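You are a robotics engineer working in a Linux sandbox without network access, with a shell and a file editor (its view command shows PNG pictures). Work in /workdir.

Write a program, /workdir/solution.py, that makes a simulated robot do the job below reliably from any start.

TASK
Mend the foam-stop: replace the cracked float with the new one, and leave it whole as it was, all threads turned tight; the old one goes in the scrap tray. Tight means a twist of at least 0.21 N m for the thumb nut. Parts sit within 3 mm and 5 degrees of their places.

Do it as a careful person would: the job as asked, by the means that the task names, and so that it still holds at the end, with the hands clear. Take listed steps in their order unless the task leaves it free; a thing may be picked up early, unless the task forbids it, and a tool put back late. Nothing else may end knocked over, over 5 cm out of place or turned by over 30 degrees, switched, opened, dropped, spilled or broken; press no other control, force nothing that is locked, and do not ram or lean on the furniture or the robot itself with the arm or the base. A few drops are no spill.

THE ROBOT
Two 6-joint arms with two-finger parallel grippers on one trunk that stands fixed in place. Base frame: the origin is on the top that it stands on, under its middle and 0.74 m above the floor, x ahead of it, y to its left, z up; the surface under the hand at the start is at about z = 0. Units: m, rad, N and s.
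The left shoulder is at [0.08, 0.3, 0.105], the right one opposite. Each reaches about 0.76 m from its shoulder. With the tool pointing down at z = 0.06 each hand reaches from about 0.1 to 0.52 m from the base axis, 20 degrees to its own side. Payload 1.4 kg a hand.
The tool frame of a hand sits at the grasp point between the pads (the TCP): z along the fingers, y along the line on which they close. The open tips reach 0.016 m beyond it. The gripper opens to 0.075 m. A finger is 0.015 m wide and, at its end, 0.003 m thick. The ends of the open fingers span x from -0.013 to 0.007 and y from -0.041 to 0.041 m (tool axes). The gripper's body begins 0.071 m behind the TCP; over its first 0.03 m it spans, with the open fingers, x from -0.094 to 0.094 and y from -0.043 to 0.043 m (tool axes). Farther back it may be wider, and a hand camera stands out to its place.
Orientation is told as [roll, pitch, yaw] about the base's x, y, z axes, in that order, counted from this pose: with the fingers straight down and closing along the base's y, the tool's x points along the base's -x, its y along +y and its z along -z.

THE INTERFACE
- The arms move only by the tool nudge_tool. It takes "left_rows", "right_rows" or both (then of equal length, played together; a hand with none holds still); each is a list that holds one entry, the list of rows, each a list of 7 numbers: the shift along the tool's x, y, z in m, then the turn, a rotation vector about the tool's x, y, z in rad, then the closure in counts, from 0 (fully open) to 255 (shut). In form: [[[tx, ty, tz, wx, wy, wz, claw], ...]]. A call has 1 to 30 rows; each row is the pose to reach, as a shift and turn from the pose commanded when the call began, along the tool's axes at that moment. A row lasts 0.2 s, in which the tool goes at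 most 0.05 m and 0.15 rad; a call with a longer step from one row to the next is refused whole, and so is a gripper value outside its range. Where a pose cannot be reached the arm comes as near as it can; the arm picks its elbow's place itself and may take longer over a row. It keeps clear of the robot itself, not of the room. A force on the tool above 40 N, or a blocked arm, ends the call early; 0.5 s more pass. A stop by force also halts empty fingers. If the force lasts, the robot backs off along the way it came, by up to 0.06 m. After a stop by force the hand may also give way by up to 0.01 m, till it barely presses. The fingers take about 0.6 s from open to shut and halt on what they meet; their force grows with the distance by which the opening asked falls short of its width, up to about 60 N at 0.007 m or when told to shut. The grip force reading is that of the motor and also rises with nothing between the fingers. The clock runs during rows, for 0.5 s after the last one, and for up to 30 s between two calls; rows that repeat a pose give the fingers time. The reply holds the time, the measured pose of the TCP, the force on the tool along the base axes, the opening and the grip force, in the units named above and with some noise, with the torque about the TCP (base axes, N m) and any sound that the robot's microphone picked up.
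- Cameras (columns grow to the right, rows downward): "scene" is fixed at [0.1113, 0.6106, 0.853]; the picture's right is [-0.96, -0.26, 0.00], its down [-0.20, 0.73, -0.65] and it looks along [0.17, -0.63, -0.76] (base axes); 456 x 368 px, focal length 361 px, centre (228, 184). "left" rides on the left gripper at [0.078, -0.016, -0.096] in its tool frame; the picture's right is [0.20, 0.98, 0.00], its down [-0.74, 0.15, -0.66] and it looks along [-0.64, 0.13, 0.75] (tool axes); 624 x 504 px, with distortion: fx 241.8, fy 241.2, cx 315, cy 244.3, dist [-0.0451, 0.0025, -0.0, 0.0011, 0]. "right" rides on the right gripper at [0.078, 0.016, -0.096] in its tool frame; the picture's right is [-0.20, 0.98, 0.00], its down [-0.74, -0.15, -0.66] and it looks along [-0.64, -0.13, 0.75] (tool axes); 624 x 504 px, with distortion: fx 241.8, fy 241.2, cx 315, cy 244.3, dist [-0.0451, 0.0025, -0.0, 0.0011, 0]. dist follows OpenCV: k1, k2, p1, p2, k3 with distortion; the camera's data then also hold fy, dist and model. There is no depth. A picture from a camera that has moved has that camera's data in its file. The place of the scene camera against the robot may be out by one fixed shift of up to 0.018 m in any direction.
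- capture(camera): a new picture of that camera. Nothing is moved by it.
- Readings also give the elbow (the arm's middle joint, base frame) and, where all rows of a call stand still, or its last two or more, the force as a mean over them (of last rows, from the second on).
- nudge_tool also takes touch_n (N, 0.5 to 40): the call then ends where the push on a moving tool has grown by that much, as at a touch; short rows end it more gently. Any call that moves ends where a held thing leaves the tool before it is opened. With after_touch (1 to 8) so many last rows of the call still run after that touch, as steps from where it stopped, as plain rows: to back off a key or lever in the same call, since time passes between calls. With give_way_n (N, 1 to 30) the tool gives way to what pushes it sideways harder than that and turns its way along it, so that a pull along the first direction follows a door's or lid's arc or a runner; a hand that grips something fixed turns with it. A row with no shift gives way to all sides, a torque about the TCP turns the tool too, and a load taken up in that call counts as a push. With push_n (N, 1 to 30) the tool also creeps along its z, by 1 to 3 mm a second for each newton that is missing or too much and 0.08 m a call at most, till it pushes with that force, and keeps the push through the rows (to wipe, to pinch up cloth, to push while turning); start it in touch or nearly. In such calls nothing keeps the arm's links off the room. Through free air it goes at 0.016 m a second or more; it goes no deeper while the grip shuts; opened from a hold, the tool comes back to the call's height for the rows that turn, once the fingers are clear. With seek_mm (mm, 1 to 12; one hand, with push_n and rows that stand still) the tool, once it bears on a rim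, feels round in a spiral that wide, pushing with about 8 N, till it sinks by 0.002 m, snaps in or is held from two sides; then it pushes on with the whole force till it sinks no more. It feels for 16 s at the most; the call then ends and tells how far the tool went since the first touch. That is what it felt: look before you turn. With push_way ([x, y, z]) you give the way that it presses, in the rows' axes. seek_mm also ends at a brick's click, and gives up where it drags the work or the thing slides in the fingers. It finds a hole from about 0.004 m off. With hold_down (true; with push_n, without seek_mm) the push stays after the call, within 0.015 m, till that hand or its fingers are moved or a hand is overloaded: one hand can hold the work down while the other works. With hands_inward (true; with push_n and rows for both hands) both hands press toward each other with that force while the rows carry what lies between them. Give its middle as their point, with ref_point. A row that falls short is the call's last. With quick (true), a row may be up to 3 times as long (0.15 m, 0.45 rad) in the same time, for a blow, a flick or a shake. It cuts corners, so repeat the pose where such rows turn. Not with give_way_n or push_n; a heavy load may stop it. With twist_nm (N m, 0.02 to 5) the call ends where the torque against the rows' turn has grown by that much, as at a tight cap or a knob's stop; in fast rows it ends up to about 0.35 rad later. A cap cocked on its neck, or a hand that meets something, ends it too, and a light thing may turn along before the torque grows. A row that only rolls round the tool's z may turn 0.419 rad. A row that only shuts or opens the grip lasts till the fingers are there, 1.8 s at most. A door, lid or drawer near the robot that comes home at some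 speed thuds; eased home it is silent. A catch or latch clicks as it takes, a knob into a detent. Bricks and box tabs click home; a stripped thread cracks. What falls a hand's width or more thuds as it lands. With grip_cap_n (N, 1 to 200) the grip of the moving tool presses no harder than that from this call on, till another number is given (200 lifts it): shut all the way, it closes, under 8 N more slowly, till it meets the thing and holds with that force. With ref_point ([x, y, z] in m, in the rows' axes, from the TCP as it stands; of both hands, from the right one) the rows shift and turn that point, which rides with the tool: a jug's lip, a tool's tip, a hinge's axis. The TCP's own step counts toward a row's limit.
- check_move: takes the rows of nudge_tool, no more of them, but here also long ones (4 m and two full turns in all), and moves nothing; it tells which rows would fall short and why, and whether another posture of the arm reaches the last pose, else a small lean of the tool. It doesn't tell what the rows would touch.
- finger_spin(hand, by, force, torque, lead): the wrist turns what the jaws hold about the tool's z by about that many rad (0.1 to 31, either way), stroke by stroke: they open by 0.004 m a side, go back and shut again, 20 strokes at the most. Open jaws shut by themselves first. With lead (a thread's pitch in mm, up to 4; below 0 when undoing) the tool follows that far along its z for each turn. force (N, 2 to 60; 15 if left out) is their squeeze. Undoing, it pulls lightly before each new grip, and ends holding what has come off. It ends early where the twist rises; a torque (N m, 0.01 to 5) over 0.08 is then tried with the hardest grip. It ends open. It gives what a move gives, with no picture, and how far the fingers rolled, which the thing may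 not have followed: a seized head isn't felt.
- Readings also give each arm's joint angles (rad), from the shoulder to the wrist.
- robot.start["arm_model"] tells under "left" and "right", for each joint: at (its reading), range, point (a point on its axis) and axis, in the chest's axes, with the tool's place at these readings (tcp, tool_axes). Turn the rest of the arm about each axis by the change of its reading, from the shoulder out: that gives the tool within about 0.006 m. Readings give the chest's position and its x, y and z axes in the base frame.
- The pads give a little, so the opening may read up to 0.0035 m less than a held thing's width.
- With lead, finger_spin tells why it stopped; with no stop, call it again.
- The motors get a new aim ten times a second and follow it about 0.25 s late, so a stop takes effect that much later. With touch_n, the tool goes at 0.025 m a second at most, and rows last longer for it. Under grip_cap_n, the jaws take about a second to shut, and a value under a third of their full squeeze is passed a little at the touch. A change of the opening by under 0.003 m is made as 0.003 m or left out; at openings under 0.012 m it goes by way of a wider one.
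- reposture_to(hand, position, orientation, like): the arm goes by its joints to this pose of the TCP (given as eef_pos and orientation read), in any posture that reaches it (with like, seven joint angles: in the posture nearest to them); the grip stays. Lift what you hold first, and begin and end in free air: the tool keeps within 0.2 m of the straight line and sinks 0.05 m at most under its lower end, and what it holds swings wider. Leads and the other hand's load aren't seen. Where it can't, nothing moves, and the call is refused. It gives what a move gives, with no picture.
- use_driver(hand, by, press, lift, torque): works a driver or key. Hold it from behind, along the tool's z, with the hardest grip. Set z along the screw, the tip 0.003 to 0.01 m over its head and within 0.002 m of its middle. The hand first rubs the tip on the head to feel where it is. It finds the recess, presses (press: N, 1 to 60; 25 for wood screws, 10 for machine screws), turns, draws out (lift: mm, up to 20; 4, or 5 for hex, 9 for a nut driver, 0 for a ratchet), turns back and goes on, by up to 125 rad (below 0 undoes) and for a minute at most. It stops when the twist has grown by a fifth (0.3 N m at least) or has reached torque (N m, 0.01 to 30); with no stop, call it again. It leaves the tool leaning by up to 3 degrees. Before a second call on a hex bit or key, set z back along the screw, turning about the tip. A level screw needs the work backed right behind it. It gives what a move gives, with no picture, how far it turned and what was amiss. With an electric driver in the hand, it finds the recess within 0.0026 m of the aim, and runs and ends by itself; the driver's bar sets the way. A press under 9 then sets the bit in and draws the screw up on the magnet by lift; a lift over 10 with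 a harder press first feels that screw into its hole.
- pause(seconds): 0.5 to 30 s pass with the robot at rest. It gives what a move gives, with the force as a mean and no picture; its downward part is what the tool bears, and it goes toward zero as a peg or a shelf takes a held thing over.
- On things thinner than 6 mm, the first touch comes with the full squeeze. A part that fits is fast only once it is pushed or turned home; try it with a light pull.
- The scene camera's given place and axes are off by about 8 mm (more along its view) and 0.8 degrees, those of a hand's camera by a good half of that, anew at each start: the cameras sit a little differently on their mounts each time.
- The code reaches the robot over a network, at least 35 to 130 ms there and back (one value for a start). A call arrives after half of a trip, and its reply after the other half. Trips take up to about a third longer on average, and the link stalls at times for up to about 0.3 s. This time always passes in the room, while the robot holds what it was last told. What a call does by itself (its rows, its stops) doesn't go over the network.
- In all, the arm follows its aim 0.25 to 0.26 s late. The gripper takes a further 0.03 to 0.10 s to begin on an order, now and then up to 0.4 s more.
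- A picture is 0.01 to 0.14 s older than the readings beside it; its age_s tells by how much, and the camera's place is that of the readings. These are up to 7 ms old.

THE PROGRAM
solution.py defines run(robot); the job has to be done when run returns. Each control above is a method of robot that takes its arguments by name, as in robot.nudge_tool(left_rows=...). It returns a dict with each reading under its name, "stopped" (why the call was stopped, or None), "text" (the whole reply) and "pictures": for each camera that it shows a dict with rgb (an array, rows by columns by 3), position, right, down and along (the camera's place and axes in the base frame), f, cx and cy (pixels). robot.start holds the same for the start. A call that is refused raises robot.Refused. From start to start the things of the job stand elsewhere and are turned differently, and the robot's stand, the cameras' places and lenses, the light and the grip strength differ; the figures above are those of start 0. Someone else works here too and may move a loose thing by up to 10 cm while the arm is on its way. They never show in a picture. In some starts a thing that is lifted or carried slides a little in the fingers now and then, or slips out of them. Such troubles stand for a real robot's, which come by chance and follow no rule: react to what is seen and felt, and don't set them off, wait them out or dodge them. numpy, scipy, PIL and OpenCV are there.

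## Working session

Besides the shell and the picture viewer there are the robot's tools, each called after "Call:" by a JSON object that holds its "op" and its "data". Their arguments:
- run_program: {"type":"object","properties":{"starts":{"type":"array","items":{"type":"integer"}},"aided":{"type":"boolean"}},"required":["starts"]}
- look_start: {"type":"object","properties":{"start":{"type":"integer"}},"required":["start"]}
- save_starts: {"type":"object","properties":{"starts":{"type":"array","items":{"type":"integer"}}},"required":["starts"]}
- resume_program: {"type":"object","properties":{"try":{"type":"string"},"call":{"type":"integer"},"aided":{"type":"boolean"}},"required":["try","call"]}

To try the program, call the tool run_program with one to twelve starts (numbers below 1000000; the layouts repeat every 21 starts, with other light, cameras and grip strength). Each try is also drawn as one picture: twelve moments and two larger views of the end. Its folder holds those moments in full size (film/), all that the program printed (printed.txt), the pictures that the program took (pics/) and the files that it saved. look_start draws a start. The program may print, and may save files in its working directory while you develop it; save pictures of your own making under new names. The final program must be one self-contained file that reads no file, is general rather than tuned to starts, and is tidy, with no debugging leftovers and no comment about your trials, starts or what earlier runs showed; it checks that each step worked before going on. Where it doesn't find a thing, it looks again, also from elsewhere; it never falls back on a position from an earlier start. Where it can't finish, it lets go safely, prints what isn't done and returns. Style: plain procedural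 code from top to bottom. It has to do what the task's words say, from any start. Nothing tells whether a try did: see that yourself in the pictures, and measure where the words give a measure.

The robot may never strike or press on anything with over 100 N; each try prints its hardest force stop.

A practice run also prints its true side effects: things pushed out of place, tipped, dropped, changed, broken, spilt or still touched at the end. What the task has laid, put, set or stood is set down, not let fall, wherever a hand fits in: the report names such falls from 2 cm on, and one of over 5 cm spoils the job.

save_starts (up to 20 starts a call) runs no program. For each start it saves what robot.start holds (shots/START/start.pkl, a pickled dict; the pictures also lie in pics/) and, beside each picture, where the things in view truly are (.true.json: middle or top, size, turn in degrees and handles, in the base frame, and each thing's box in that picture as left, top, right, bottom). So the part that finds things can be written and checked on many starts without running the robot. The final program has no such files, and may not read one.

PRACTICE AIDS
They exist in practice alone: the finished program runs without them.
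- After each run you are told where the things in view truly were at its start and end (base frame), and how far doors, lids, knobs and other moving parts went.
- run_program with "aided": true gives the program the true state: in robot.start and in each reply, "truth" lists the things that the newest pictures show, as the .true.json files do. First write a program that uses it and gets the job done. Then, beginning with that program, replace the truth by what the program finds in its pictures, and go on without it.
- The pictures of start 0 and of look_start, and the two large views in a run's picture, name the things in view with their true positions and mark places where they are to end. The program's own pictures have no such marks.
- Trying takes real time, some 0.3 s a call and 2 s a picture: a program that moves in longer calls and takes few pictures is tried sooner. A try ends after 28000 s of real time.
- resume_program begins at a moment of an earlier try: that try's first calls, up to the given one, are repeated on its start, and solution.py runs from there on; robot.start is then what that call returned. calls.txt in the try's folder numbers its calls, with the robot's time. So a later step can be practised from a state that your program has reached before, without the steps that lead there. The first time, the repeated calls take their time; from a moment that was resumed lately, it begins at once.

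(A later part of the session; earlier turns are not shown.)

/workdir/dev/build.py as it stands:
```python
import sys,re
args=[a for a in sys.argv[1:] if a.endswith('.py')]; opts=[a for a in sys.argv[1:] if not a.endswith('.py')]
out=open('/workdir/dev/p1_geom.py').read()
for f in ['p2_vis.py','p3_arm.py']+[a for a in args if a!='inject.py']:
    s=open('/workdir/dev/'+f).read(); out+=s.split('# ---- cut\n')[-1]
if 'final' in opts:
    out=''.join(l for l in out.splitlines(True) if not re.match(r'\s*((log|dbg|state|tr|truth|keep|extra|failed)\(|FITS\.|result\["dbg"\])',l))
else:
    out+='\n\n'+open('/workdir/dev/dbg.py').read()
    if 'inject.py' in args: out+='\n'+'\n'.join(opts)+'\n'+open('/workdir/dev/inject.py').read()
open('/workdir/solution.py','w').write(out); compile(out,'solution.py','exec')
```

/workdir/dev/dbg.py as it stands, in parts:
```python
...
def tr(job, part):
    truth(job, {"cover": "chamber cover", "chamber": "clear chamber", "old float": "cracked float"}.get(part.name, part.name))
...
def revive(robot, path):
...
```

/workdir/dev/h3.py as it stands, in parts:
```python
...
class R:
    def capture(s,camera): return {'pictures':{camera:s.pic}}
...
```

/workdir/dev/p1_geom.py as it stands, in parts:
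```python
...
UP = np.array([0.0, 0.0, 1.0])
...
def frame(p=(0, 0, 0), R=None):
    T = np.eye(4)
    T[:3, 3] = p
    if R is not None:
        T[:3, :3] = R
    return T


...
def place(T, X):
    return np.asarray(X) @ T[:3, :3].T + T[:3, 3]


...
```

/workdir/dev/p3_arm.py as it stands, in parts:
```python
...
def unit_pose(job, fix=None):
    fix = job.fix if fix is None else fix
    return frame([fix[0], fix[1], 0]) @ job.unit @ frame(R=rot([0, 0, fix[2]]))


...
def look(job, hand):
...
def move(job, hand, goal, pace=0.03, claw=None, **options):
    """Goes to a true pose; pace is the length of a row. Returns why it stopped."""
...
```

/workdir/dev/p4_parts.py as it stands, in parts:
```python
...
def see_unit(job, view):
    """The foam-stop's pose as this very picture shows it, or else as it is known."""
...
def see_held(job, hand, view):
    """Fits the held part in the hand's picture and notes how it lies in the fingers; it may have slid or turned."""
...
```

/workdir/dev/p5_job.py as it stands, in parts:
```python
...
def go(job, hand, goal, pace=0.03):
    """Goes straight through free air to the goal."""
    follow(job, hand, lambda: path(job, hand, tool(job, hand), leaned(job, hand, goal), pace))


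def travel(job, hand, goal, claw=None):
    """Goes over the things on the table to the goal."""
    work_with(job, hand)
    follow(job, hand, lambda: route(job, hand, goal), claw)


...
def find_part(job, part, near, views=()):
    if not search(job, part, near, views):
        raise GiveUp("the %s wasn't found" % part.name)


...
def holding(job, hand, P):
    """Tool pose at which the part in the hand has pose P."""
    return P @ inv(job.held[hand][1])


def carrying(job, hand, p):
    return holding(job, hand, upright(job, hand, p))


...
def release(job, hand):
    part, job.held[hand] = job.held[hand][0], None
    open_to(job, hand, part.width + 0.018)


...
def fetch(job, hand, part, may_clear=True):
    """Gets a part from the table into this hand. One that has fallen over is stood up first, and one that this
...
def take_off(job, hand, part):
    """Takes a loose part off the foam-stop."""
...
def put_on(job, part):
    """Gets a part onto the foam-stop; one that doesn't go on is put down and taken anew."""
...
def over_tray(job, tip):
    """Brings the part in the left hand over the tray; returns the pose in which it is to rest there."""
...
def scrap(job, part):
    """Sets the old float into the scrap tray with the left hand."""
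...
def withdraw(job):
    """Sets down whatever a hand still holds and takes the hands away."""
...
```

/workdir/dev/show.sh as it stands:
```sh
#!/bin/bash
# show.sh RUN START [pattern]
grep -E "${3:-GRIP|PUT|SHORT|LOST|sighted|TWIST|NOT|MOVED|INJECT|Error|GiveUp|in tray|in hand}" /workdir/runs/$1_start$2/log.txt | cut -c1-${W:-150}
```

```bash
cd /workdir/dev; awk '$2>196 && $2<200' ../runs/021_start0/calls.txt; cat > r1.py <<'E'
# ---- cut
AGAIN = False


def run(robot):
    job = revive(robot, "/workdir/runs/021_start0/scrap_old_float.pkl")
    nut, cover, chamber, old, new = job.parts
    take_off(job, "left", old)
    P = over_tray(job, 0.0)
    go(job, "left", frame(0.07 * UP) @ holding(job, "left", P))
    release(job, "left")
    job.reply = robot.pause(seconds=2)
    tr(job, old)
    if AGAIN:
        find_part(job, old, P[:3, 3] * [1, 1, 0])
        fetch(job, "left", old)
        scrap(job, old)
    fetch(job, "right", new)
    travel(job, "right", carrying(job, "right", place(unit_pose(job), 0.19 * UP)))
    view = look(job, "right")
    U = see_unit(job, view)
    see_held(job, "right", view)
    for z in (0.172, 0.167, 0.164, 0.16, 0.15, 0.14):
        move(job, "right", carrying(job, "right", place(U, z * UP)), pace=0.005, touch_n=6)
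    release(job, "right")
    job.reply = robot.pause(seconds=2)
    new.mounted = True
    if AGAIN:
        take_off(job, "right", new)
        put_on(job, new)
    withdraw(job)
    for c in ("scene", "right"):
        robot.capture(camera=c)
E
python3 build.py p4_parts.py p5_job.py r1.py
```

```text
120 197.1 s nudge_tool
121 198.2 s nudge_tool
122 198.3 s capture
```

```bash
cd /workdir/dev; cat r1.py; wc -l p*.py; cat build.py
```

```text
# ---- cut
AGAIN = False


def run(robot):
    job = revive(robot, "/workdir/runs/021_start0/scrap_old_float.pkl")
    nut, cover, chamber, old, new = job.parts
    take_off(job, "left", old)
    P = over_tray(job, 0.0)
    go(job, "left", frame(0.07 * UP) @ holding(job, "left", P))
    release(job, "left")
    job.reply = robot.pause(seconds=2)
    tr(job, old)
    if AGAIN:
        find_part(job, old, P[:3, 3] * [1, 1, 0])
        fetch(job, "left", old)
        scrap(job, old)
    fetch(job, "right", new)
    travel(job, "right", carrying(job, "right", place(unit_pose(job), 0.19 * UP)))
    view = look(job, "right")
    U = see_unit(job, view)
    see_held(job, "right", view)
    for z in (0.172, 0.167, 0.164, 0.16, 0.15, 0.14):
        move(job, "right", carrying(job, "right", place(U, z * UP)), pace=0.005, touch_n=6)
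    release(job, "right")
    job.reply = robot.pause(seconds=2)
    new.mounted = True
    if AGAIN:
        take_off(job, "right", new)
        put_on(job, new)
    withdraw(job)
    for c in ("scene", "right"):
        robot.capture(camera=c)
  109 p1_geom.py
  219 p2_vis.py
  300 p3_arm.py
  324 p4_parts.py
  866 p5_job.py
 1818 total
import sys,re
args=[a for a in sys.argv[1:] if a.endswith('.py')]; opts=[a for a in sys.argv[1:] if not a.endswith('.py')]
out=open('/workdir/dev/p1_geom.py').read()
for f in ['p2_vis.py','p3_arm.py']+[a for a in args if a!='inject.py']:
    s=open('/workdir/dev/'+f).read(); out+=s.split('# ---- cut\n')[-1]
if 'final' in opts:
    out=''.join(l for l in out.splitlines(True) if not re.match(r'\s*((log|dbg|state|tr|truth|keep|extra|failed)\(|FITS\.|result\["dbg"\])',l))
else:
    out+='\n\n'+open('/workdir/dev/dbg.py').read()
    if 'inject.py' in args: out+='\n'+'\n'.join(opts)+'\n'+open('/workdir/dev/inject.py').read()
open('/workdir/solution.py','w').write(out); compile(out,'solution.py','exec')
```

```bash
cd /workdir/dev; cat p5_job.py
```

```text
from p4_parts import *
# ---- cut

SLIDE = 0.02
PAD = 0.005
ROOM = 0.026
THREAD_TURNS = 6.0
STROKE = 1.9
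LEAST_TWIST = 0.21
WANTED_TWIST = 0.36
OTHER = {"left": "right", "right": "left"}
INNER = {"left": 0.33, "right": 0.23}
BETWEEN_HANDS = np.array([0.3, 0.03, 0.0])

# Views that calibrate an arm on the foam-stop: height, tilt, distance back and roll of the hand.
VIEWS = {"right": [(0.21, 22, 0.05, 0), (0.15, 30, 0.08, 0), (0.14, 8, 0.07, -30), (0.2, 15, 0.03, 40),
                   (0.195, 10, 0, -40), (0.195, 10, 0, 0)],
         "left": [(0.19, 15, 0.15, 0), (0.15, 30, 0.11, 25), (0.15, 30, 0.11, -25)]}

# Places from which a hand looks over the table: heading and reach.
LOOKOUTS = {"right": [(h, 0.18) for h in (95, 60, 20, -20, -60, -100)] + [(h, 0.29) for h in (65, 10, -30, -70)],
            "left": [(h, 0.19) for h in (-95, -60, -20, 20, 60)] + [(h, 0.29) for h in (-45, -5, 35)] + [(-76, 0.42)]}

# Points all over the gripper's body, its camera and the wrist, in the tool's frame.
PALM = np.concatenate([box(np.linspace(x0, x1, 2 + (x1 - x0) // 17), np.linspace(-y, y, 2 + y // 9), [z])
                       for z, x0, x1, y in [(-64, -94, 30, 45), (-70, -25, 20, 70), (-85, 30, 70, 45),
                                            (-110, -94, 102, 45), (-160, -90, 0, 40), (-210, -90, 0, 40)]])


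class Lost(Exception):
    """The part in hand has left the fingers."""


class Blocked(GiveUp):
    """A hand didn't get to where it was sent."""


def lose(job, hand, part, p):
    job.held[hand], job.fell = None, p * [1, 1, 0]
    part.mounted, part.pose = False, resting(part, job.fell)
    raise Lost(part)


def check_held(job, hand):
    if job.held[hand] and abs(job.reply[hand + "_opening"] - job.gripped) > 0.005:
        state(job, hand, "LOST " + job.held[hand][0].name)
        extra(job)
        lose(job, hand, job.held[hand][0], held_pose(job, hand)[:3, 3])


def hand_points(opening):
    o = min(opening, 0.075) * 500
    return np.concatenate([PALM] + [box([x0, x1], [-o - y, -o, o, o + y], [z])
                                    for z, x0, x1, y in [(16, -9, 6, 3), (-8, -14, 7, 8), (-35, -19, 12, 18)]])


def posts(job, skip=None):
    """Upright cylinders round the foam-stop and the parts on the table: x, y, radius and top."""
    U = unit_pose(job)
    found = [(U[:3, 3], 0.032, 0.05), (U[:3, 3], 0.016, ROD_TOP)]
    found += [(place(U, [0, y, 0]), 0.012, 0.032) for y in (-0.055, -0.04, 0.04, 0.055)]
    for part in job.parts:
        if part.mounted:
            found.append((U[:3, 3], part.radius, part.seat + part.height))
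        elif part.pose is not None and part is not skip:
            top = place(part.pose, part.solid)[:, 2].max()
            found += [(place(part.pose, k * part.height * UP), part.radius, top) for k in (0.2, 0.5, 0.8)]
    return np.array([[p[0], p[1], r, top] for p, r, top in found])


def walls_near(job, p):
    return job.walls[np.linalg.norm(job.walls[:, :2] - p[:2], axis=1) < 0.2]


def clearance(P, things):
    """How far the points stay from the cylinders."""
    aside = np.linalg.norm(P[:, None, :2] - things[:, :2], axis=2) - things[:, 2]
    return np.maximum(aside, P[:, 2:] - things[:, 3]).min(initial=1.0)


def lift_over(P, things):
    """How much higher the points have to be to pass over the cylinders."""
    near = np.linalg.norm(P[:, None, :2] - things[:, :2], axis=2) < things[:, 2] + 0.02
    return (things[:, 3] + 0.012 - P[:, 2:])[near].max(initial=-1.0)


def leaned(job, hand, T):
    """The pose, leaned away from the arm's foot as far as the wrist needs to reach it."""
    across = unit(np.cross(T[:3, 3] - foot_of(job, hand), UP))
    for lean in np.arange(0, 50, 2) * DEG:
        L = frame(T[:3, 3], rot(across * lean) @ T[:3, :3])
        if reachable(job, hand, frame(0.001 * UP) @ L):
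            return L
    return T


def raised(T, z):
    return frame([0, 0, z - T[2, 3]]) @ T


def polar(job, hand, heading, reach, z=0.0):
    return foot_of(job, hand) + [reach * np.cos(heading), reach * np.sin(heading), z]


def wrap(angle, whole=2 * np.pi):
    return (angle + whole / 2) % whole - whole / 2


def through(job, hand, stops, pace):
    return [T for start, goal in zip(stops, stops[1:]) for T in path(job, hand, start, goal, pace)]


def safe_heights(job, hand, way):
    """For each pose the height at which the hand and its load pass over the things on the table, and by how much
    that is too low for the walls. The right hand carries a part low, but leaves it room to slide in the fingers."""
    held, things, heights, short = job.held[hand], posts(job), [], 0.0
    low = held and hand == "right"
    X = hand_points(held[0].width if held else 0.075)
    for T in way:
        P = np.r_[place(T, X), place(T @ held[1], held[0].solid[::4]) - SLIDE * UP] if held else place(T, X)
        lift = max((0.02 if low else 0.112) - P[:, 2].min(), lift_over(P, things), -1.0 if low else 0.0)
        wall = lift_over(P[::3], walls_near(job, T[:3, 3]))
        heights.append(T[2, 3] + max(lift, min(wall, 0.2 - T[2, 3])))
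        short = max(short, wall - lift)
    heights = np.max([heights, heights[1:] + heights[-1:], heights[:1] + heights[:-1]], 0)
    return np.minimum(np.maximum.accumulate(heights), np.maximum.accumulate(heights[::-1])[::-1]), short


def route(job, hand, goal):
    """Poses that lead over everything on the table to the goal, nearer to the arm's foot where a wall is in the way."""
    here, foot = tool(job, hand), foot_of(job, hand)
    inner = [frame(unit(foot - T[:3, 3] * [1, 1, 0]) * max(0.0, reach_of(job, hand, T[:3, 3]) - INNER[hand])) @ T
             for T in (here, goal)]
    ways = [[here] + through(job, hand, stops, 0.02) for stops in ([here, goal], [here, *inner, goal])]
    direct, round_about = (safe_heights(job, hand, way) for way in ways)
    way, heights = (ways[1], round_about[0]) if direct[1] > round_about[1] + 0.02 else (ways[0], direct[0])
    stops = [here]
    for T in [raised(T, z) for T, z in zip(way, heights) if len(ways[0]) > 2]:
        if np.linalg.norm(gap(stops[-1], T) * [1, 1, 1, 0.1, 0.1, 0.1]) > 0.004:
            stops.append(T)
    return through(job, hand, [here] + [leaned(job, hand, T) for T in through(job, hand, stops + [goal], 0.026)], 0.035)


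def arrived(job, hand, goal):
    check_held(job, hand)
    return np.linalg.norm(gap(tool(job, hand), goal)[:3]) < 0.012


def follow(job, hand, plan, claw=None):
    """Goes along the poses that plan() gives and makes sure that the hand got to the last with what it holds.
    Where it has run into something, it backs off the way it came."""
    for _ in range(3):
        poses = plan()
        for first in range(0, len(poses), 28):
            send(job, hand, rows_to(job, hand, poses[first:first + 28], claw))
            last = poses[:first + 28][-1]
            if not arrived(job, hand, last) or np.linalg.norm(gap(tool(job, hand), last)[3:]) > 0.025:
                break
        if arrived(job, hand, poses[-1]):
            return
        state(job, hand, "SHORT of %s" % (poses[-1][:3, 3] * 1000))
        extra(job)
        if np.linalg.norm(job.reply[hand + "_force"]) > 6 or np.linalg.norm(job.reply[hand + "_moment"]) > 0.2:
            here = np.argmin([np.linalg.norm(T[:3, 3] - tool(job, hand)[:3, 3]) for T in poses])
            move(job, hand, leaned(job, hand, frame(0.015 * UP) @ poses[max(0, here - 2)]))
            break
    raise Blocked("the %s hand can't get to where it has to go" % hand)


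def go(job, hand, goal, pace=0.03):
    """Goes straight through free air to the goal."""
    follow(job, hand, lambda: path(job, hand, tool(job, hand), leaned(job, hand, goal), pace))


def travel(job, hand, goal, claw=None):
    """Goes over the things on the table to the goal."""
    work_with(job, hand)
    follow(job, hand, lambda: route(job, hand, goal), claw)


def park(job, hand):
    travel(job, hand, facing(job, hand, polar(job, hand, -0.6 if hand == "right" else 0.0, 0.24, 0.2), 18 * DEG))


def work_with(job, hand):
    """Takes the other hand out of the way."""
    if job.busy != hand:
        park(job, job.busy)
        job.busy = hand


def feel(job, hand, goal, near=0.003):
    """Goes up or down gently till the hand is near the goal or is held back; returns the height still to go."""
    for _ in range(5):
        before = tool(job, hand)[2, 3]
        move(job, hand, goal, pace=0.005, touch_n=6)
        state(job, hand, "feel %.1f" % (goal[2, 3] * 1000))
        check_held(job, hand)
        now = tool(job, hand)[2, 3]
        if abs(goal[2, 3] - now) < near or abs(now - before) < 0.003:
            break
    return abs(goal[2, 3] - now)


def survey(job, hand):
    view = look(job, hand)
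    map_walls(job, view)
    return view


def lookout_pose(job, hand, heading, reach):
    return facing(job, hand, polar(job, hand, heading * DEG, reach, 0.21), 16 * DEG)


def lookout(job, hand, heading, reach):
    travel(job, hand, lookout_pose(job, hand, heading, reach))
    return survey(job, hand)


def find_unit(job):
    """Looks round for the foam-stop with the right hand's camera."""
    for heading, reach in [(25, 0.19), (50, 0.19), (0, 0.19), (35, 0.15), (-30, 0.19), (30, 0.25), (-60, 0.19)]:
        go(job, "right", lookout_pose(job, "right", heading, reach))
        view = look(job, "right")
        sight_fingers(job, view)
        T = guess_unit(job, view)
        if T is not None:
            U = view["camera"] @ T
            job.unit = frame([U[0, 3], U[1, 3], 0], rot([0, 0, np.arctan2(U[1, 0], U[0, 0])]))
            if sight(job, view, "unit", WHOLE, start=T):
                return
    raise GiveUp("the foam-stop wasn't found")


def learn_arm(job, hand):
    """Looks at the foam-stop from several sides to learn where this hand truly is."""
    good, job.busy = 0, hand
    for z, tilt, back, roll in VIEWS[hand] * 2:
        go(job, hand, facing(job, hand, unit_pose(job)[:3, 3] + z * UP, tilt * DEG, back, roll=roll * DEG))
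        view = look(job, hand)
        sight_fingers(job, view)
        good += sight(job, view, "unit", WHOLE, least=60) is not None
        if good == len(VIEWS[hand]):
            break
    log(hand, 'unit', unit_pose(job)[:3, 3] * 1000, 'dq', job.fix[SLOT[hand]][:6] / DEG, 'cam', job.fix[SLOT[hand]][6:9] * 1000)
    if good < 3:
        raise GiveUp("the %s hand's camera can't make out the foam-stop" % hand)
    for view in job.views:
        map_walls(job, view)


def lookout_for(job, p):
    """The place from which a hand sees a place on the table best; none sees what is close to its own foot."""
    reach = {hand: reach_of(job, hand, p) for hand in OTHER}
    hand = min(OTHER, key=lambda hand: reach[hand] + 0.15 * (hand != job.busy) + (reach[hand] < 0.13))
    return hand, np.clip(heading_to(job, hand, p) / DEG, -100, 100), np.clip(reach[hand] - 0.06, 0.17, 0.33)


def search(job, part, near, views=()):
    """Looks for a part on the table, in the given pictures and then from the lookouts that are nearest to a place.
    What is seen from afar has to be seen a second time."""
    def distance(lookout):
        hand, heading, reach = lookout
        return np.linalg.norm(polar(job, hand, heading * DEG, reach + 0.06) - near) + 0.15 * (hand != job.busy)
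    lookouts = sorted([(hand, *where) for hand in LOOKOUTS for where in LOOKOUTS[hand]], key=distance)
    queue, seen = list(views) + [lookout_for(job, near)] + lookouts, []
    while queue:
        try:
            view = queue.pop(0) if isinstance(queue[0], dict) else lookout(job, *queue.pop(0))
        except Blocked:
            continue
        P = spot_part(job, view, part)
        if P is None or min(reach_of(job, hand, P[:3, 3]) for hand in OTHER) < 0.09:
            continue
        p = lie_of(part, P)[0]
        log("  sighted", part.name, p * 1000, np.array(lie_of(part, P)[1:]) / DEG, "%.2f" % np.linalg.norm(view["camera"][:3, 3] - p))
        tr(job, part)
        if far_from(view, p) < 0.26 or any(np.linalg.norm(p - o) < 0.02 for o in seen):
            part.pose = P
            return True
        seen.append(p)
        if len(seen) < 6:
            queue.insert(0, lookout_for(job, p))
    return False


def find_part(job, part, near, views=()):
    if not search(job, part, near, views):
        raise GiveUp("the %s wasn't found" % part.name)


def find_tray(job):
    for heading, reach in [(0, 0.24), (-25, 0.26), (25, 0.26), (0, 0.32), (50, 0.26), (0, 0.18), (-45, 0.2)]:
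        view = lookout(job, "left", heading, reach)
        job.tray = spot_tray(job, view)
        if job.tray is not None:
            return view
    raise GiveUp("the scrap tray wasn't found")


def upright(job, hand, p):
    """Pose of an upright part at p, with its x along the hand's heading."""
    return frame(p, rot([0, 0, heading_to(job, hand, p)]))


def grip_pose(P, height, heading, tilt, depth=PAD):
    """Tool pose that has the point at this height on a part between its pads, this far beyond the TCP."""
    return aim(place(P, height * UP), heading, tilt) @ frame(-depth * UP)


def holding(job, hand, P):
    """Tool pose at which the part in the hand has pose P."""
    return P @ inv(job.held[hand][1])


def carrying(job, hand, p):
    return holding(job, hand, upright(job, hand, p))


def held_pose(job, hand):
    return tool(job, hand) @ job.held[hand][1]


def held_tip(job, hand):
    """The quarter turns from upright that the part in the hand is nearest to, as an angle."""
    P = held_pose(job, hand)
    return np.round(np.arctan2(-P[2, 0], P[2, 2]) / (np.pi / 2)) * np.pi / 2


def take_hold(job, hand, part, P):
    """Notes that the fingers hold the part that has pose P."""
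    G = inv(tool(job, hand)) @ P
    G[1, 3] = 0
    job.held[hand], job.gripped = (part, G, G), job.reply[hand + "_opening"]
    part.pose, part.mounted = None, False


def grasp(job, hand, part, P):
    """Shuts the fingers on a part that has pose P; tells whether they hold it."""
    opening = set_claw(job, hand, 255, grip_cap_n=25)
    state(job, hand, "shut on " + part.name)
    if abs(opening - part.width) > 0.004:
        open_to(job, hand, part.width + ROOM)
        return False
    take_hold(job, hand, part, P)
    return True


def release(job, hand):
    part, job.held[hand] = job.held[hand][0], None
    open_to(job, hand, part.width + 0.018)


def can_visit(job, hand, T):
    """Whether the hand can come down to a pose on the table, with a little to spare, without running into its arm."""
    inward = frame(unit(foot_of(job, hand) - T[:3, 3] * [1, 1, 0]) * 0.008)
    if not all(reachable(job, hand, shift @ T) for shift in (frame(0.012 * UP), inward)):
        return False
    above = path(job, hand, tool(job, hand), raised(T, max(0.13, T[2, 3])), 0.1)
    poses = [leaned(job, hand, pose) for pose in above[::-3][::-1] + [frame(0.04 * UP) @ T]] + [inward @ T]
    reply = job.robot.check_move(**{hand + "_rows": [rows_to(job, hand, poses)]})
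    log("     check", T[:3, 3] * 1000, T[:3, 2], len(poses), reply["text"][:200])
< truncated lines 363-508 >
...ocked):
            continue
        log("t=%.0f" % job.reply["t"], "PUT", part.name, p * 1000, "z", holding(job, hand, P)[:3, 2])
        with suppress(Blocked):
            travel(job, hand, frame(0.04 * UP) @ holding(job, hand, P))
            if len(blocked) > 2 or is_bare(job, survey(job, hand), p, 0.045):
                set_down(job, hand, P)
        if not job.held[hand]:
            return find_part(job, part, p, [survey(job, hand)])
        blocked.append(p)
    raise GiveUp("there is no free place for the %s" % part.name)


def over_unit(job, hand, part):
    """Brings the open hand to the foam-stop; returns that one's pose as the hand's camera shows it from there."""
    z, back = (0.195, 0.0) if hand == "right" else (0.13, 0.06)
    above = facing(job, hand, unit_pose(job)[:3, 3] + z * UP, part.tilt, back)
    travel(job, hand, above, claw=claw_for(part.width + ROOM))
    return see_unit(job, look(job, hand))


def lift_off(job, hand, G):
    """Lifts the part that the hand holds at pose G clear of the rod; tells whether it came off."""
    part = job.held[hand][0]
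    if feel(job, hand, leaned(job, hand, frame((ROD_TOP + 0.012 - part.seat) * UP) @ G), 0.005) < 0.009:
        tr(job, part)
        return True
    feel(job, hand, G)
    release(job, hand)
    part.mounted = True
    return False


def take_off(job, hand, part):
    """Takes a loose part off the foam-stop."""
    for _ in range(3):
        P = upright(job, hand, place(over_unit(job, hand, part), part.seat * UP))
        G = grip_pose(P, part.grips[0], heading_to(job, hand, P[:3, 3]), part.tilt)
        move(job, hand, G, pace=0.012)
        settle(job, hand, G, within=0.001, tries=3)
        if grasp(job, hand, part, P) and lift_off(job, hand, G):
            return
    raise GiveUp("the %s doesn't come off" % part.name)


def is_seated(job, part, z):
    """Whether a picture shows the part on the foam-stop with its underside at height z."""
    for tilt, back in ((20, 0.03), (30, 0.07)):
        travel(job, job.busy, facing(job, job.busy, unit_pose(job)[:3, 3] + 0.195 * UP, tilt * DEG, back))
        view = look(job, job.busy)
        P = inv(view["camera"]) @ see_unit(job, view) @ frame(z * UP)
        fit = fit_pose(view, part.shapes, P, [7e-4, 7e-4, 0.005, 0.015, 0.015, 1e-4], 8)
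        dbg(view, fit, "seated " + part.name)
        log("     seated", part.name, gap(P, fit["T"])[:3] * 1000)
        tr(job, part)
        if fit["share"] > 0.45 and fit["count"] >= 20 and np.linalg.norm(gap(P, fit["T"])[:3]) < 0.003:
            log("     uneven", part.name == "cover" and unevenness(view, fit["T"], part))
            return part.name != "cover" or unevenness(view, fit["T"], part) < 0.4
    return False


def thread_on(job, part):
    """Lowers the part in the right hand over the rod onto its seat and lets go; tells whether it went on."""
    hand = "right"
    mouth = 0.05 if part.name == "chamber" else ROD_TOP
    travel(job, hand, carrying(job, hand, place(unit_pose(job), (ROD_TOP + SLIDE + 0.01) * UP)))
    for miss in [(0, 0), (0, 0), (2, 0), (-2, 0), (0, 2), (0, -2)]:
        go(job, hand, carrying(job, hand, place(unit_pose(job), max(mouth + SLIDE + 0.006, 0.1) * UP)), pace=0.012)
        view = look(job, hand)
        U = see_unit(job, view)
        see_held(job, hand, view)
        tr(job, part)
        U = frame(upright(job, hand, U[:3, 3])[:3, :3] @ [*miss, 0] / 1000) @ U
        for z in (0.01, 0.005, 0.002, -0.002):
            move(job, hand, carrying(job, hand, place(U, (mouth + z) * UP)), pace=0.005, touch_n=6)
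            check_held(job, hand)
            log("     off", (held_pose(job, hand)[:3, 3] - place(U, (mouth + z) * UP)) * 1000, job.reply["stopped"])
        slack = 0.012 if part.name == "new float" else 0.0062
        if feel(job, hand, carrying(job, hand, place(U, (part.seat - 0.002) * UP)), 0.0035) < slack:
            release(job, hand)
            part.mounted = True
            return True
    return False


def put_on(job, part):
    """Gets a part onto the foam-stop; one that doesn't go on is put down and taken anew."""
    for _ in range(3):
        if part.pose is not None:
            fetch(job, "right", part)
        if part.mounted or thread_on(job, part):
            return
        log("NOT ON")
        put_down(job, "right", 0.0, polar(job, "right", part.aside, 0.235))
    raise GiveUp("the %s doesn't go onto the foam-stop" % part.name)


def nut_pose(job, up=0.0):
    """Tool pose round the nut's head, as upright as the arm allows."""
    p = unit_pose(job)[:3, 3] + (0.162 + up) * UP
    for tilt in np.arange(0, 10, 0.5) * DEG:
        G = facing(job, "right", p, tilt) @ frame(-PAD * UP)
        if reachable(job, "right", frame(0.001 * UP) @ G):
            return G
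    raise GiveUp("the hand can't stand upright over the thumb nut")


def rolled(job, G):
    return gap(G, tool(job, "right"))[5]


def roll_to(job, G, roll, sink=0.0, **options):
    """Rolls the right hand to this angle from pose G; returns the turns made."""
    before = rolled(job, G)
    n = max(1, int(np.ceil(abs(roll - before) / 0.41)))
    rows = [[0, 0, sink * k / n, 0, 0, (roll - before) * k / n, job.claw["right"]] for k in range(1, n + 1)]
    send(job, "right", rows, **options)
    state(job, "right", "roll %.2f..%.2f" % (before, rolled(job, G)))
    return abs(rolled(job, G) - before) / (2 * np.pi)


def regrip(job, G, roll, force):
    """Opens round the nut, rolls the wrist to this angle and grips again."""
    open_to(job, "right", 0.044)
    roll_to(job, G, roll)
    if np.linalg.norm(gap(G, tool(job, "right"))[:3]) > 0.0015:
        settle(job, "right", G @ frame(R=rot(rolled(job, G) * UP)), within=0.0012, tries=2)
    if abs(set_claw(job, "right", 255, grip_cap_n=force) - job.parts[0].width) > 0.004:
        log("LOST at regrip")
        lose(job, "right", job.parts[0], G[:3, 3])


def undo_nut(job, nut):
    """Undoes the thumb nut till it lifts off. Near the thread's end each stroke begins a little the other way,
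    so that a nut which sits askew on the first thread drops into it."""
    over_unit(job, "right", nut)
    settle(job, "right", nut_pose(job), pace=0.012, claw=claw_for(0.044))
    for _ in range(26):
        G = nut_pose(job, 0.0005 * min(job.undone, THREAD_TURNS))
        if job.undone < THREAD_TURNS - 0.9:
            regrip(job, G, STROKE, 25 if job.undone else 60)
            job.undone += max(0.1, roll_to(job, G, -STROKE, -0.0006))
            continue
        regrip(job, G, 1.0, 25)
        roll_to(job, G, STROKE)
        roll_to(job, G, -STROKE, -0.0006)
        across = tool(job, "right")[:2, 1]
        take_hold(job, "right", nut, frame(place(unit_pose(job), nut.seat * UP), rot(np.arctan2(-across[0], across[1]) * UP)))
        if lift_off(job, "right", G @ frame(R=rot(rolled(job, G) * UP))):
            return
    raise GiveUp("the thumb nut doesn't come off")


def twist(job):
    return -np.dot(job.reply["right_moment"], tool(job, "right")[:3, 2])


def tighten_nut(job):
    """Runs the thumb nut down and tightens it; returns the turns made and the twist that was felt."""
    G, turns, idle, most = nut_pose(job), 0.0, [0.04], 0.0
    settle(job, "right", G, pace=0.012)
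    while turns < 2 * THREAD_TURNS:
        regrip(job, G, -STROKE, 20)
        turns += max(0.1, roll_to(job, G, STROKE, 0.0006, twist_nm=0.12))
        if not job.reply["stopped"] and (len(idle) < 4 or twist(job) < np.median(idle) + 0.12):
            idle.append(twist(job))
            continue
        regrip(job, G, -0.8, 200)
        for _ in range(16):
            send(job, "right", [[0, 0, 0, 0, 0, 0.08, 255]] * 3)
            felt = twist(job) - max(0.0, np.median(idle))
            log("     twist %.2f at %.2f" % (felt, rolled(job, G)))
            most = max(most, felt)
            if felt > WANTED_TWIST or felt < most - 0.15:
                break
        if most > LEAST_TWIST + 0.07:
            break
    open_to(job, "right", 0.05)
    move(job, "right", G)
    return turns, most


def remove(job, part):
    """Takes a part off the foam-stop and puts it aside."""
    if part.mounted and part.name == "thumb nut":
        undo_nut(job, part)
    elif part.mounted:
        take_off(job, "right", part)
    if job.held["right"]:
        put_down(job, "right", 0.0, polar(job, "right", part.aside, 0.235))


def in_tray(job, part):
    """Whether the left hand's camera sees the part in the tray."""
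    p = job.tray[:3, 3]
    view = lookout(job, "left", heading_to(job, "left", p) / DEG, min(0.36, reach_of(job, "left", p) - 0.01))
    job.tray = spot_tray(job, view)
    if job.tray is None:
        view = find_tray(job)
    return lies_in_tray(job, view, part)


def over_tray(job, tip):
    """Brings the part in the left hand over the tray; returns the pose in which it is to rest there."""
    part = job.held["left"][0]
    for _ in range(5):
        p = job.tray[:3, 3] * [1, 1, 0]
        P = resting(part, p + 0.004 * UP, heading_to(job, "left", p), tip)
        travel(job, "left", frame(0.08 * UP + 0.03 * unit(foot_of(job, "left") - p)) @ holding(job, "left", P))
        job.tray = spot_tray(job, look(job, "left"))
        if job.tray is None:
            find_tray(job)
        elif np.linalg.norm(job.tray[:2, 3] - p[:2]) < 0.02:
            return frame(job.tray[:3, 3] * [1, 1, 0] - p) @ P
    raise GiveUp("the scrap tray doesn't stay in sight")


def scrap(job, part):
    """Sets the old float into the scrap tray with the left hand."""
    for _ in range(5):
        if part.mounted:
            take_off(job, "left", part)
        elif not job.held["left"]:
            if in_tray(job, part):
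                part.pose = None
                return
            find_part(job, part, job.tray[:3, 3] if part.pose is None else spot_of(part))
            fetch(job, "left", part)
        P = over_tray(job, held_tip(job, "left"))
        truth(job, "scrap tray")
        go(job, "left", frame(0.055 * UP) @ holding(job, "left", P))
        set_down(job, "left", P)
    raise GiveUp("the old float doesn't stay in the scrap tray")


def refit(job, part):
    """Puts a part onto the foam-stop; one that doesn't sit right is put aside, taken anew and put on again."""
    put_on(job, part)
    for _ in range(2):
        if is_seated(job, part, part.seat):
            return
        log("NOT SEATED")
        remove(job, part)
        put_on(job, part)


def fasten(job, nut):
    """Puts the thumb nut on and turns it tight; one that doesn't run down is taken off and started again."""
    for _ in range(3):
        if nut.mounted:
            over_unit(job, "right", nut)
        put_on(job, nut)
        turns, felt = tighten_nut(job)
        log("TWIST", felt, "turns", turns)
        if felt > LEAST_TWIST + 0.07 and (is_seated(job, nut, COVER_TOP) or turns > THREAD_TURNS - 1):
            return
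        job.undone = max(0.0, THREAD_TURNS - turns) if felt > LEAST_TWIST else THREAD_TURNS
        undo_nut(job, nut)
    raise GiveUp("the thumb nut doesn't get tight")


def clear_cover(job, nut):
    """Takes the thumb nut off the cover where it has fallen beside the rod; tells whether it lay there."""
    rod = over_unit(job, "right", nut)[:3, 3]
    p = spot_on_cover(job, job.views[-1], nut)
    tr(job, nut)
    if p is None:
        return False
    radial = heading_to(job, "right", p)
    heading = radial + wrap(np.arctan2(p[1] - rod[1], p[0] - rod[0]) - radial, np.pi)
    P = frame(p, rot(heading * UP))
    G = leaned(job, "right", grip_pose(P, 0.016, heading, 0.0))
    go(job, "right", frame(0.025 * UP) @ G, pace=0.015)
    feel(job, "right", G)
    if set_claw(job, "right", 255, grip_cap_n=25) < 0.012:
        lose(job, "right", nut, p)
    state(job, "right", "GRIP on cover")
    take_hold(job, "right", nut, P)
    put_down(job, "right", 0.0, polar(job, "right", nut.aside, 0.235))
    return True


def recover(job, part):
    """After a part has left the fingers: finds out whether it is on the foam-stop or where it has fallen.
    One that fell over the rod and is nowhere on the table is felt for on the foam-stop, once."""
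    near = np.linalg.norm(job.fell - unit_pose(job)[:3, 3]) < 0.11
    open_to(job, job.busy, 0.075)
    job.reply = job.robot.pause(seconds=2)
    if near and is_seated(job, part, part.seat):
        part.mounted, part.pose = True, None
    elif near and part.name == "thumb nut" and clear_cover(job, part):
        return
    elif part.name == "old float" and in_tray(job, part):
        part.pose = None
    elif not search(job, part, job.fell):
        if not near or job.unseen is part:
            raise GiveUp("the %s fell and wasn't found" % part.name)
        part.mounted, part.pose, job.unseen = True, None, part


def get_ready(job):
    """Finds the foam-stop, the new float and the tray, and calibrates both arms."""
    for hand in OTHER:
        p = tool(job, hand)[:3, 3] * [1, 1, 0]
        go(job, hand, facing(job, hand, p + 0.2 * UP, 14 * DEG), pace=0.02)
    find_unit(job)
    learn_arm(job, "right")
    views = job.views[::-1]
    park(job, "right")
    learn_arm(job, "left")
    find_tray(job)
    find_part(job, job.parts[4], unit_pose(job)[:3, 3], views)


def withdraw(job):
    """Sets down whatever a hand still holds and takes the hands away."""
    hand = job.busy
    with suppress(GiveUp, Lost, job.robot.Refused):
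        if job.held[hand]:
            put_down(job, hand, held_tip(job, hand), BETWEEN_HANDS if hand == "left" else polar(job, hand, -0.5, 0.25))
    with suppress(Lost, job.robot.Refused):
        if job.held[hand]:
            feel(job, hand, raised(tool(job, hand), 0.01))
    job.held[hand] = None
    try:
        open_to(job, hand, 0.075)
        park(job, job.busy)
    except (GiveUp, job.robot.Refused):
        print("The %s hand couldn't be taken away." % job.busy)


def run(robot):
    job = new_job(robot)
    nut, cover, chamber, old, new = job.parts
    steps = [(remove, nut), (remove, cover), (remove, chamber), (scrap, old),
             (refit, new), (refit, chamber), (refit, cover), (fasten, nut)]
    try:
        get_ready(job)
        for _ in range(len(steps) + 20):
            do, part = steps[0]
            keep(job, "%s_%s" % (do.__name__, part.name.replace(" ", "_")))
            try:
                do(job, part)
                steps.pop(0)
            except Lost as lost:
                if do is not recover:
                    steps.insert(0, (recover, lost.args[0]))
            except Blocked as why:
                print("Trying again: %s." % why)
            if not steps:
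                break
    except (GiveUp, robot.Refused) as why:
        print("Stopped: %s." % why)
        failed(job)
    withdraw(job)
    if steps:
        print("Not done: %s." % ", ".join("%s the %s" % (do.__name__, part.name) for do, part in steps))
    else:
        print("The new float is in, the thumb nut is tight and the old float is in the scrap tray.")
```

```bash
cd /workdir/dev; sed -n 360,512p p5_job.py
```

```text
    poses = [leaned(job, hand, pose) for pose in above[::-3][::-1] + [frame(0.04 * UP) @ T]] + [inward @ T]
    reply = job.robot.check_move(**{hand + "_rows": [rows_to(job, hand, poses)]})
    log("     check", T[:3, 3] * 1000, T[:3, 2], len(poses), reply["text"][:200])
    return not reply.get(hand + " hand would fall short")


def over_table(T):
    """How far the fingertips and the gripper's body stay above the table."""
    heights = place(T, hand_points(0.05))[:, 2]
    return min(heights[len(PALM):].min(), heights[:len(PALM)].min() - 0.003)


def ways_to_take(job, hand, part, wanted):
    """Cost, heading, tip and tilt for each way to take a part from the table, and the tip that the part is to
    get. wanted tells that this is the hand which is to have it; the right hand has to have it upright."""
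    p, heading, tip = lie_of(part, part.pose)
    radial = heading_to(job, hand, p)
    if is_level(tip):
        sides = [(radial + turn, sign * tip) for turn in np.arange(-120, 121, 15) * DEG for sign in (1, -1)[:1 + (tip > 1)]]
    else:
        sides = [(heading, tip), (heading + np.pi, -tip)] + [(heading, -tip), (heading + np.pi, tip)] * (len(part.tips) == 2)
    for heading, tip in sides:
        turn = abs(wrap(heading - radial))
        if turn > 125 * DEG:
            continue
        if wanted and hand == "right" and tip == 0:
            yield turn, heading, tip, part.tilt, None
        elif wanted and hand == "right":
            after = np.sign(tip) * np.pi / 2 * (abs(tip) > 2)
            for tilt in np.arange(-52, 61, 4) * DEG:
                if -52 * DEG <= tilt + tip - after <= 60 * DEG:
                    yield 3 + 0.3 * turn + 0.3 * max(abs(tilt), abs(tilt + tip - after)), heading, tip, tilt, after
        for tilt in np.array([10, 0, 25, -15, 40, -30, 52]) * DEG:
            yield 6 + 0.5 * turn + 2 * abs(tilt - 8 * DEG), heading, tip, tilt, None if wanted and hand == "left" else tip


def choose_grip(job, hand, part, wanted):
    """The best way to take a part from the table: its pose, the tool's pose and the tip that it is to get.
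    Grips that have failed before come last."""
    work_with(job, hand)
    p, things, X, choices = spot_of(part), posts(job, part), hand_points(part.width + ROOM), []
    for cost, heading, tip, tilt, after in ways_to_take(job, hand, part, wanted):
        P = resting(part, p, heading, tip)
        then = resting(part, p, heading, tip if after is None else after) @ inv(P)
        for depth, height in product(np.arange(PAD, 0.0125, 0.001), part.grips[1:] if tip else part.grips[:1]):
            T = grip_pose(P, height, heading, tilt, depth)
            above = min(over_table(T), over_table(then @ T))
            if above > (0.004 if after not in (None, tip) else 0.002):
                break
        body, room = clearance(place(T, PALM), things), clearance(place(T, X), things)
        if above > 0 and body > 0.003 and room > -0.004:
            cost += 150 * max(0, 0.02 - room) + 1000 * max(0, -room) + 200 * max(0, 0.004 - above) + 30 * depth
            cost += 60 * np.clip(0.01 - clearance(place(T, X[::2]), walls_near(job, p)), 0, 0.1)
            cost += 4 * sum(np.linalg.norm(gap(T, other) * [20, 20, 20, 1, 1, 1]) < 0.5 for other in job.failed)
            choices.append((cost, P, T, after))
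    choices = (c for c in sorted(choices, key=lambda c: c[0]) if can_visit(job, hand, c[2]))
    return next(choices, None)


def take_from_table(job, hand, part, P, T):
    """Takes a part that is thought to have pose P with the tool at T, after a close look; tells whether it worked."""
    before, claw = lie_of(part, part.pose), claw_for(part.width + ROOM)
    travel(job, hand, frame(0.04 * UP) @ T, claw)
    find_part(job, part, before[0], [survey(job, hand)])
    p, heading, tip = lie_of(part, part.pose)
    turn = 0.0 if is_level(tip) else wrap(heading - before[1], np.pi * (1 + (len(part.tips) > 2)))
    if tip != before[2] or abs(turn) > 0.3 or np.linalg.norm(p - before[0]) > 0.015:
        return False
    P, T = (frame(p, rot(turn * UP)) @ frame(-before[0]) @ pose for pose in (P, T))
    if tool(job, hand)[2, 3] > T[2, 3] + 0.06:
        travel(job, hand, frame(0.04 * UP) @ T, claw)
    settle(job, hand, leaned(job, hand, frame(0.025 * UP) @ T), within=0.003, tries=2)
    if feel(job, hand, T) > 0.007:
        return False
    settle(job, hand, T, within=0.0015, tries=2, touch_n=6)
    return grasp(job, hand, part, P)


def make_room(job, part):
    """Moves the part that is nearest to one which no hand can take."""
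    others = [other for other in job.parts if other is not part and other.pose is not None]
    other = min(others, key=lambda other: np.linalg.norm(spot_of(other) - spot_of(part)), default=None)
    if other is None or np.linalg.norm(spot_of(other) - spot_of(part)) > 0.16:
        raise GiveUp("the %s is where no hand can take it" % part.name)
    log("MAKE ROOM", other.name)
    fetch(job, "right", other, False)
    put_down(job, "right", 0.0, polar(job, "right", -1.5 if spot_of(part)[1] > -0.42 else 0.0, 0.25))


def fetch(job, hand, part, may_clear=True):
    """Gets a part from the table into this hand. One that has fallen over is stood up first, and one that this
    hand can't take is brought over by the other."""
    for _ in range(12):
        for taker in (hand, OTHER[hand]):
            choice = choose_grip(job, taker, part, taker == hand)
            if choice:
                break
        if not choice and not may_clear:
            break
        if not choice:
            make_room(job, part)
            find_part(job, part, spot_of(part))
            continue
        _, P, T, after = choice
        log("t=%.0f" % job.reply["t"], "GRIP", taker, part.name, "cost %.1f" % choice[0], "z", T[:3, 2], "at", T[:3, 3] * 1000, "after", after)
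        job.failed.append(T)
        if take_from_table(job, taker, part, P, T):
            job.failed.pop()
            if after is None:
                return
            put_down(job, taker, after, polar(job, hand, part.aside, 0.25) if taker == hand else BETWEEN_HANDS)
    raise GiveUp("the %s couldn't be picked up" % part.name)


def free_places(job, hand, tip, near):
    """Poses in which the held part can be put down with this tip and taken again, the nearest to a place first."""
    part, things = job.held[hand][0], posts(job)
    X, taken = hand_points(part.width + ROOM), [spot_of(o) for o in job.parts if o.pose is not None]
    taken += [p + 0.1 * unit(foot_of(job, "right") - p) for p in taken if part.height > 0.05]
    taken += [unit_pose(job)[:3, 3]]
    spots = [polar(job, "right", h * DEG, r) for h in range(-96, 70, 3) for r in np.arange(0.235, 0.45, 0.02)]
    for p in sorted(spots, key=lambda p: np.linalg.norm(p - near)):
        if np.linalg.norm(p - taken, axis=1).min() < 0.1 or clearance(p[None], job.walls) < 0.05:
            continue
        for turn in (0, 45, -45, 90, -90) if is_level(tip) else (90, -90, 60, -60, 0):
            P = resting(part, p, heading_to(job, hand, p) + turn * DEG, tip)
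            T = holding(job, hand, P)
            if clearance(place(T, X), np.r_[things, walls_near(job, p)]) > 0.012 and can_visit(job, hand, T):
                yield P
                break


def set_down(job, hand, P):
    """Lowers the held part to pose P, till the surface takes it, and lets go."""
    part = job.held[hand][0]
    go(job, hand, frame(0.03 * UP) @ holding(job, hand, P), pace=0.015)
    if feel(job, hand, frame(-0.004 * UP) @ holding(job, hand, P), 0.0055) > SLIDE + 0.006:
        return
    part.pose = resting(part, *lie_of(part, held_pose(job, hand)))
    release(job, hand)
    go(job, hand, frame(0.04 * UP) @ tool(job, hand), pace=0.015)


def put_down(job, hand, tip, near):
    """Sets the held part on a bare place of the table and sees where it stays."""
    part, blocked = job.held[hand][0], []
    for P in free_places(job, hand, tip, near):
        p = lie_of(part, P)[0]
        if any(np.linalg.norm(p - other) < 0.05 for other in blocked):
            continue
        log("t=%.0f" % job.reply["t"], "PUT", part.name, p * 1000, "z", holding(job, hand, P)[:3, 2])
        with suppress(Blocked):
            travel(job, hand, frame(0.04 * UP) @ holding(job, hand, P))
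```

Call:
{"op": "resume_program", "data": {"try": "021_start0", "call": 122, "aided": true}}

```text
start 0: the program ran to its end; ended at 266 s after 38 calls; force stops 0; side effects: none; picture: runs/033_start0/film.png
truly, at the start (base frame, m): new float middle [0.405, -0.279, 0.02], turned 111.0 degrees; clear chamber middle [0.295, -0.152, 0.087], turned -90.0 degrees; chamber cover middle [0.295, -0.152, 0.136], turned -90.0 degrees; thumb nut middle [0.295, -0.152, 0.158], turned -90.0 degrees; cracked float middle [0.295, -0.152, 0.07], turned -90.0 degrees; scrap tray top [0.457, 0.327, 0.004], turned -115.0 degrees; scrap tray middle [0.457, 0.327, 0.015], turned -115.0 degrees; cup of pale blue paint middle [0.155, 0.128, 0.045], turned -78.0 degrees; leaflet middle [0.575, -0.016, 0.133], turned -103.0 degrees
truly, at the end (base frame, m): new float middle [0.295, -0.153, 0.07], turned 156.0 degrees; clear chamber middle [0.367, -0.38, 0.045], turned -138.0 degrees; chamber cover middle [0.268, -0.416, 0.012], turned -153.0 degrees; thumb nut middle [0.192, -0.494, 0.01], turned -119.0 degrees; cracked float middle [0.44, 0.331, 0.024], turned -11.0 degrees; scrap tray top [0.457, 0.327, 0.004], turned -115.0 degrees; scrap tray middle [0.457, 0.327, 0.015], turned -115.0 degrees; cup of pale blue paint middle [0.155, 0.128, 0.045], turned -78.0 degrees; leaflet middle [0.575, -0.016, 0.133], turned -103.0 degrees
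```

```bash
cd /workdir/dev; ls ../runs/033_start0; cat ../runs/033_start0/printed.txt | head -30; W=150 ./show.sh 033 0 | tail -40; grep -il "thud" ../runs/033_start0/* 2>/dev/null
```

```text
calls.txt
d001_unit.jpg
d002_tray.jpg
d003_new_float.jpg
d004_unit.jpg
d005_held_new_float.jpg
film
film.png
log.txt
pics
printed.txt
solution.py
t=236 GRIP right new float cost 1.5 z [ 0.49 -0.1  -0.87] at [ 399.64 -279.61   35.33] after None
  sighted new float [ 399.44 -278.66    0.  ] [0. 0.] 0.17
     in hand [-0.1   0.19  1.02  0.17  0.02  0.  ] 0.69 54
```

```bash
cd /workdir/dev; cat ../runs/033_start0/log.txt | cut -c1-220 | head -80; cat ../runs/033_start0/calls.txt | tail -42 | cut -c1-150
```

```text
  fit 1 unit [(0.74, 197)]
t=214 shut on old float left [ 292.13 -148.93   80.47] tilt 44.7 y_z -0.0 open 0.0322 grip 21.7 F [-0.4, 0.2, 0.1] M [0.02, -0.03, 0.0] None
t=220 feel 206.6 left [ 290.56 -146.94  209.86] tilt 45.3 y_z 0.2 open 0.0322 grip 22.1 F [-1.0, 1.1, -0.5] M [0.02, -0.01, 0.0] None
     TRUE cracked float [0.293, -0.149, 0.2] yaw -90.0 tilt 1
  fit 2 tray [(0.67, 142)]
     TRUE cracked float [0.44, 0.331, 0.024] yaw -11.0 tilt 0
     check [ 399.64 -279.61   35.33] [ 0.49 -0.1  -0.87] 5 every row is in reach
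t=236 GRIP right new float cost 1.5 z [ 0.49 -0.1  -0.87] at [ 399.64 -279.61   35.33] after None
  fit 3 new float [(0.89, 98)]
  sighted new float [ 399.44 -278.66    0.  ] [0. 0.] 0.17
     TRUE new float [0.405, -0.279, 0.02] yaw 111.0 tilt 0
t=243 feel 35.3 right [ 398.   -277.94   36.01] tilt 30.1 y_z -0.0 open 0.0577 grip 0.0 F [0.0, 0.0, 0.5] M [0.02, 0.01, 0.02] None
t=246 shut on new float right [ 395.6  -278.23   33.06] tilt 29.8 y_z 0.0 open 0.0325 grip 23.3 F [0.3, -0.2, -0.4] M [0.0, 0.0, -0.02] None
  fit 4 unit [(0.91, 150)]
  fit 5 held new float [(0.69, 54)]
     in hand [-0.1   0.19  1.02  0.17  0.02  0.  ] 0.69 54
119 195.6 s nudge_tool
120 197.1 s nudge_tool
121 198.2 s nudge_tool
122 198.3 s capture
123 199.4 s pause
124 202.1 s nudge_tool
125 207.3 s nudge_tool
126 207.3 s capture
127 209.6 s nudge_tool
128 210.4 s nudge_tool
129 211.2 s nudge_tool
130 212.0 s nudge_tool
131 214.2 s nudge_tool
132 220.0 s nudge_tool
133 226.5 s nudge_tool
134 228.3 s nudge_tool
135 228.4 s capture
136 229.4 s nudge_tool
137 230.3 s nudge_tool
138 232.9 s pause
139 236.2 s nudge_tool
140 236.5 s check_move
141 240.4 s nudge_tool
142 240.5 s capture
143 241.4 s nudge_tool
144 243.1 s nudge_tool
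145 243.9 s nudge_tool
146 246.1 s nudge_tool
147 250.7 s nudge_tool
148 250.7 s capture
149 252.5 s nudge_tool
150 253.5 s nudge_tool
151 254.3 s nudge_tool
152 255.1 s nudge_tool
153 256.3 s nudge_tool
154 257.3 s nudge_tool
155 258.2 s nudge_tool
156 260.8 s pause
157 261.8 s nudge_tool
158 266.1 s nudge_tool
159 266.2 s capture
160 266.3 s capture
```

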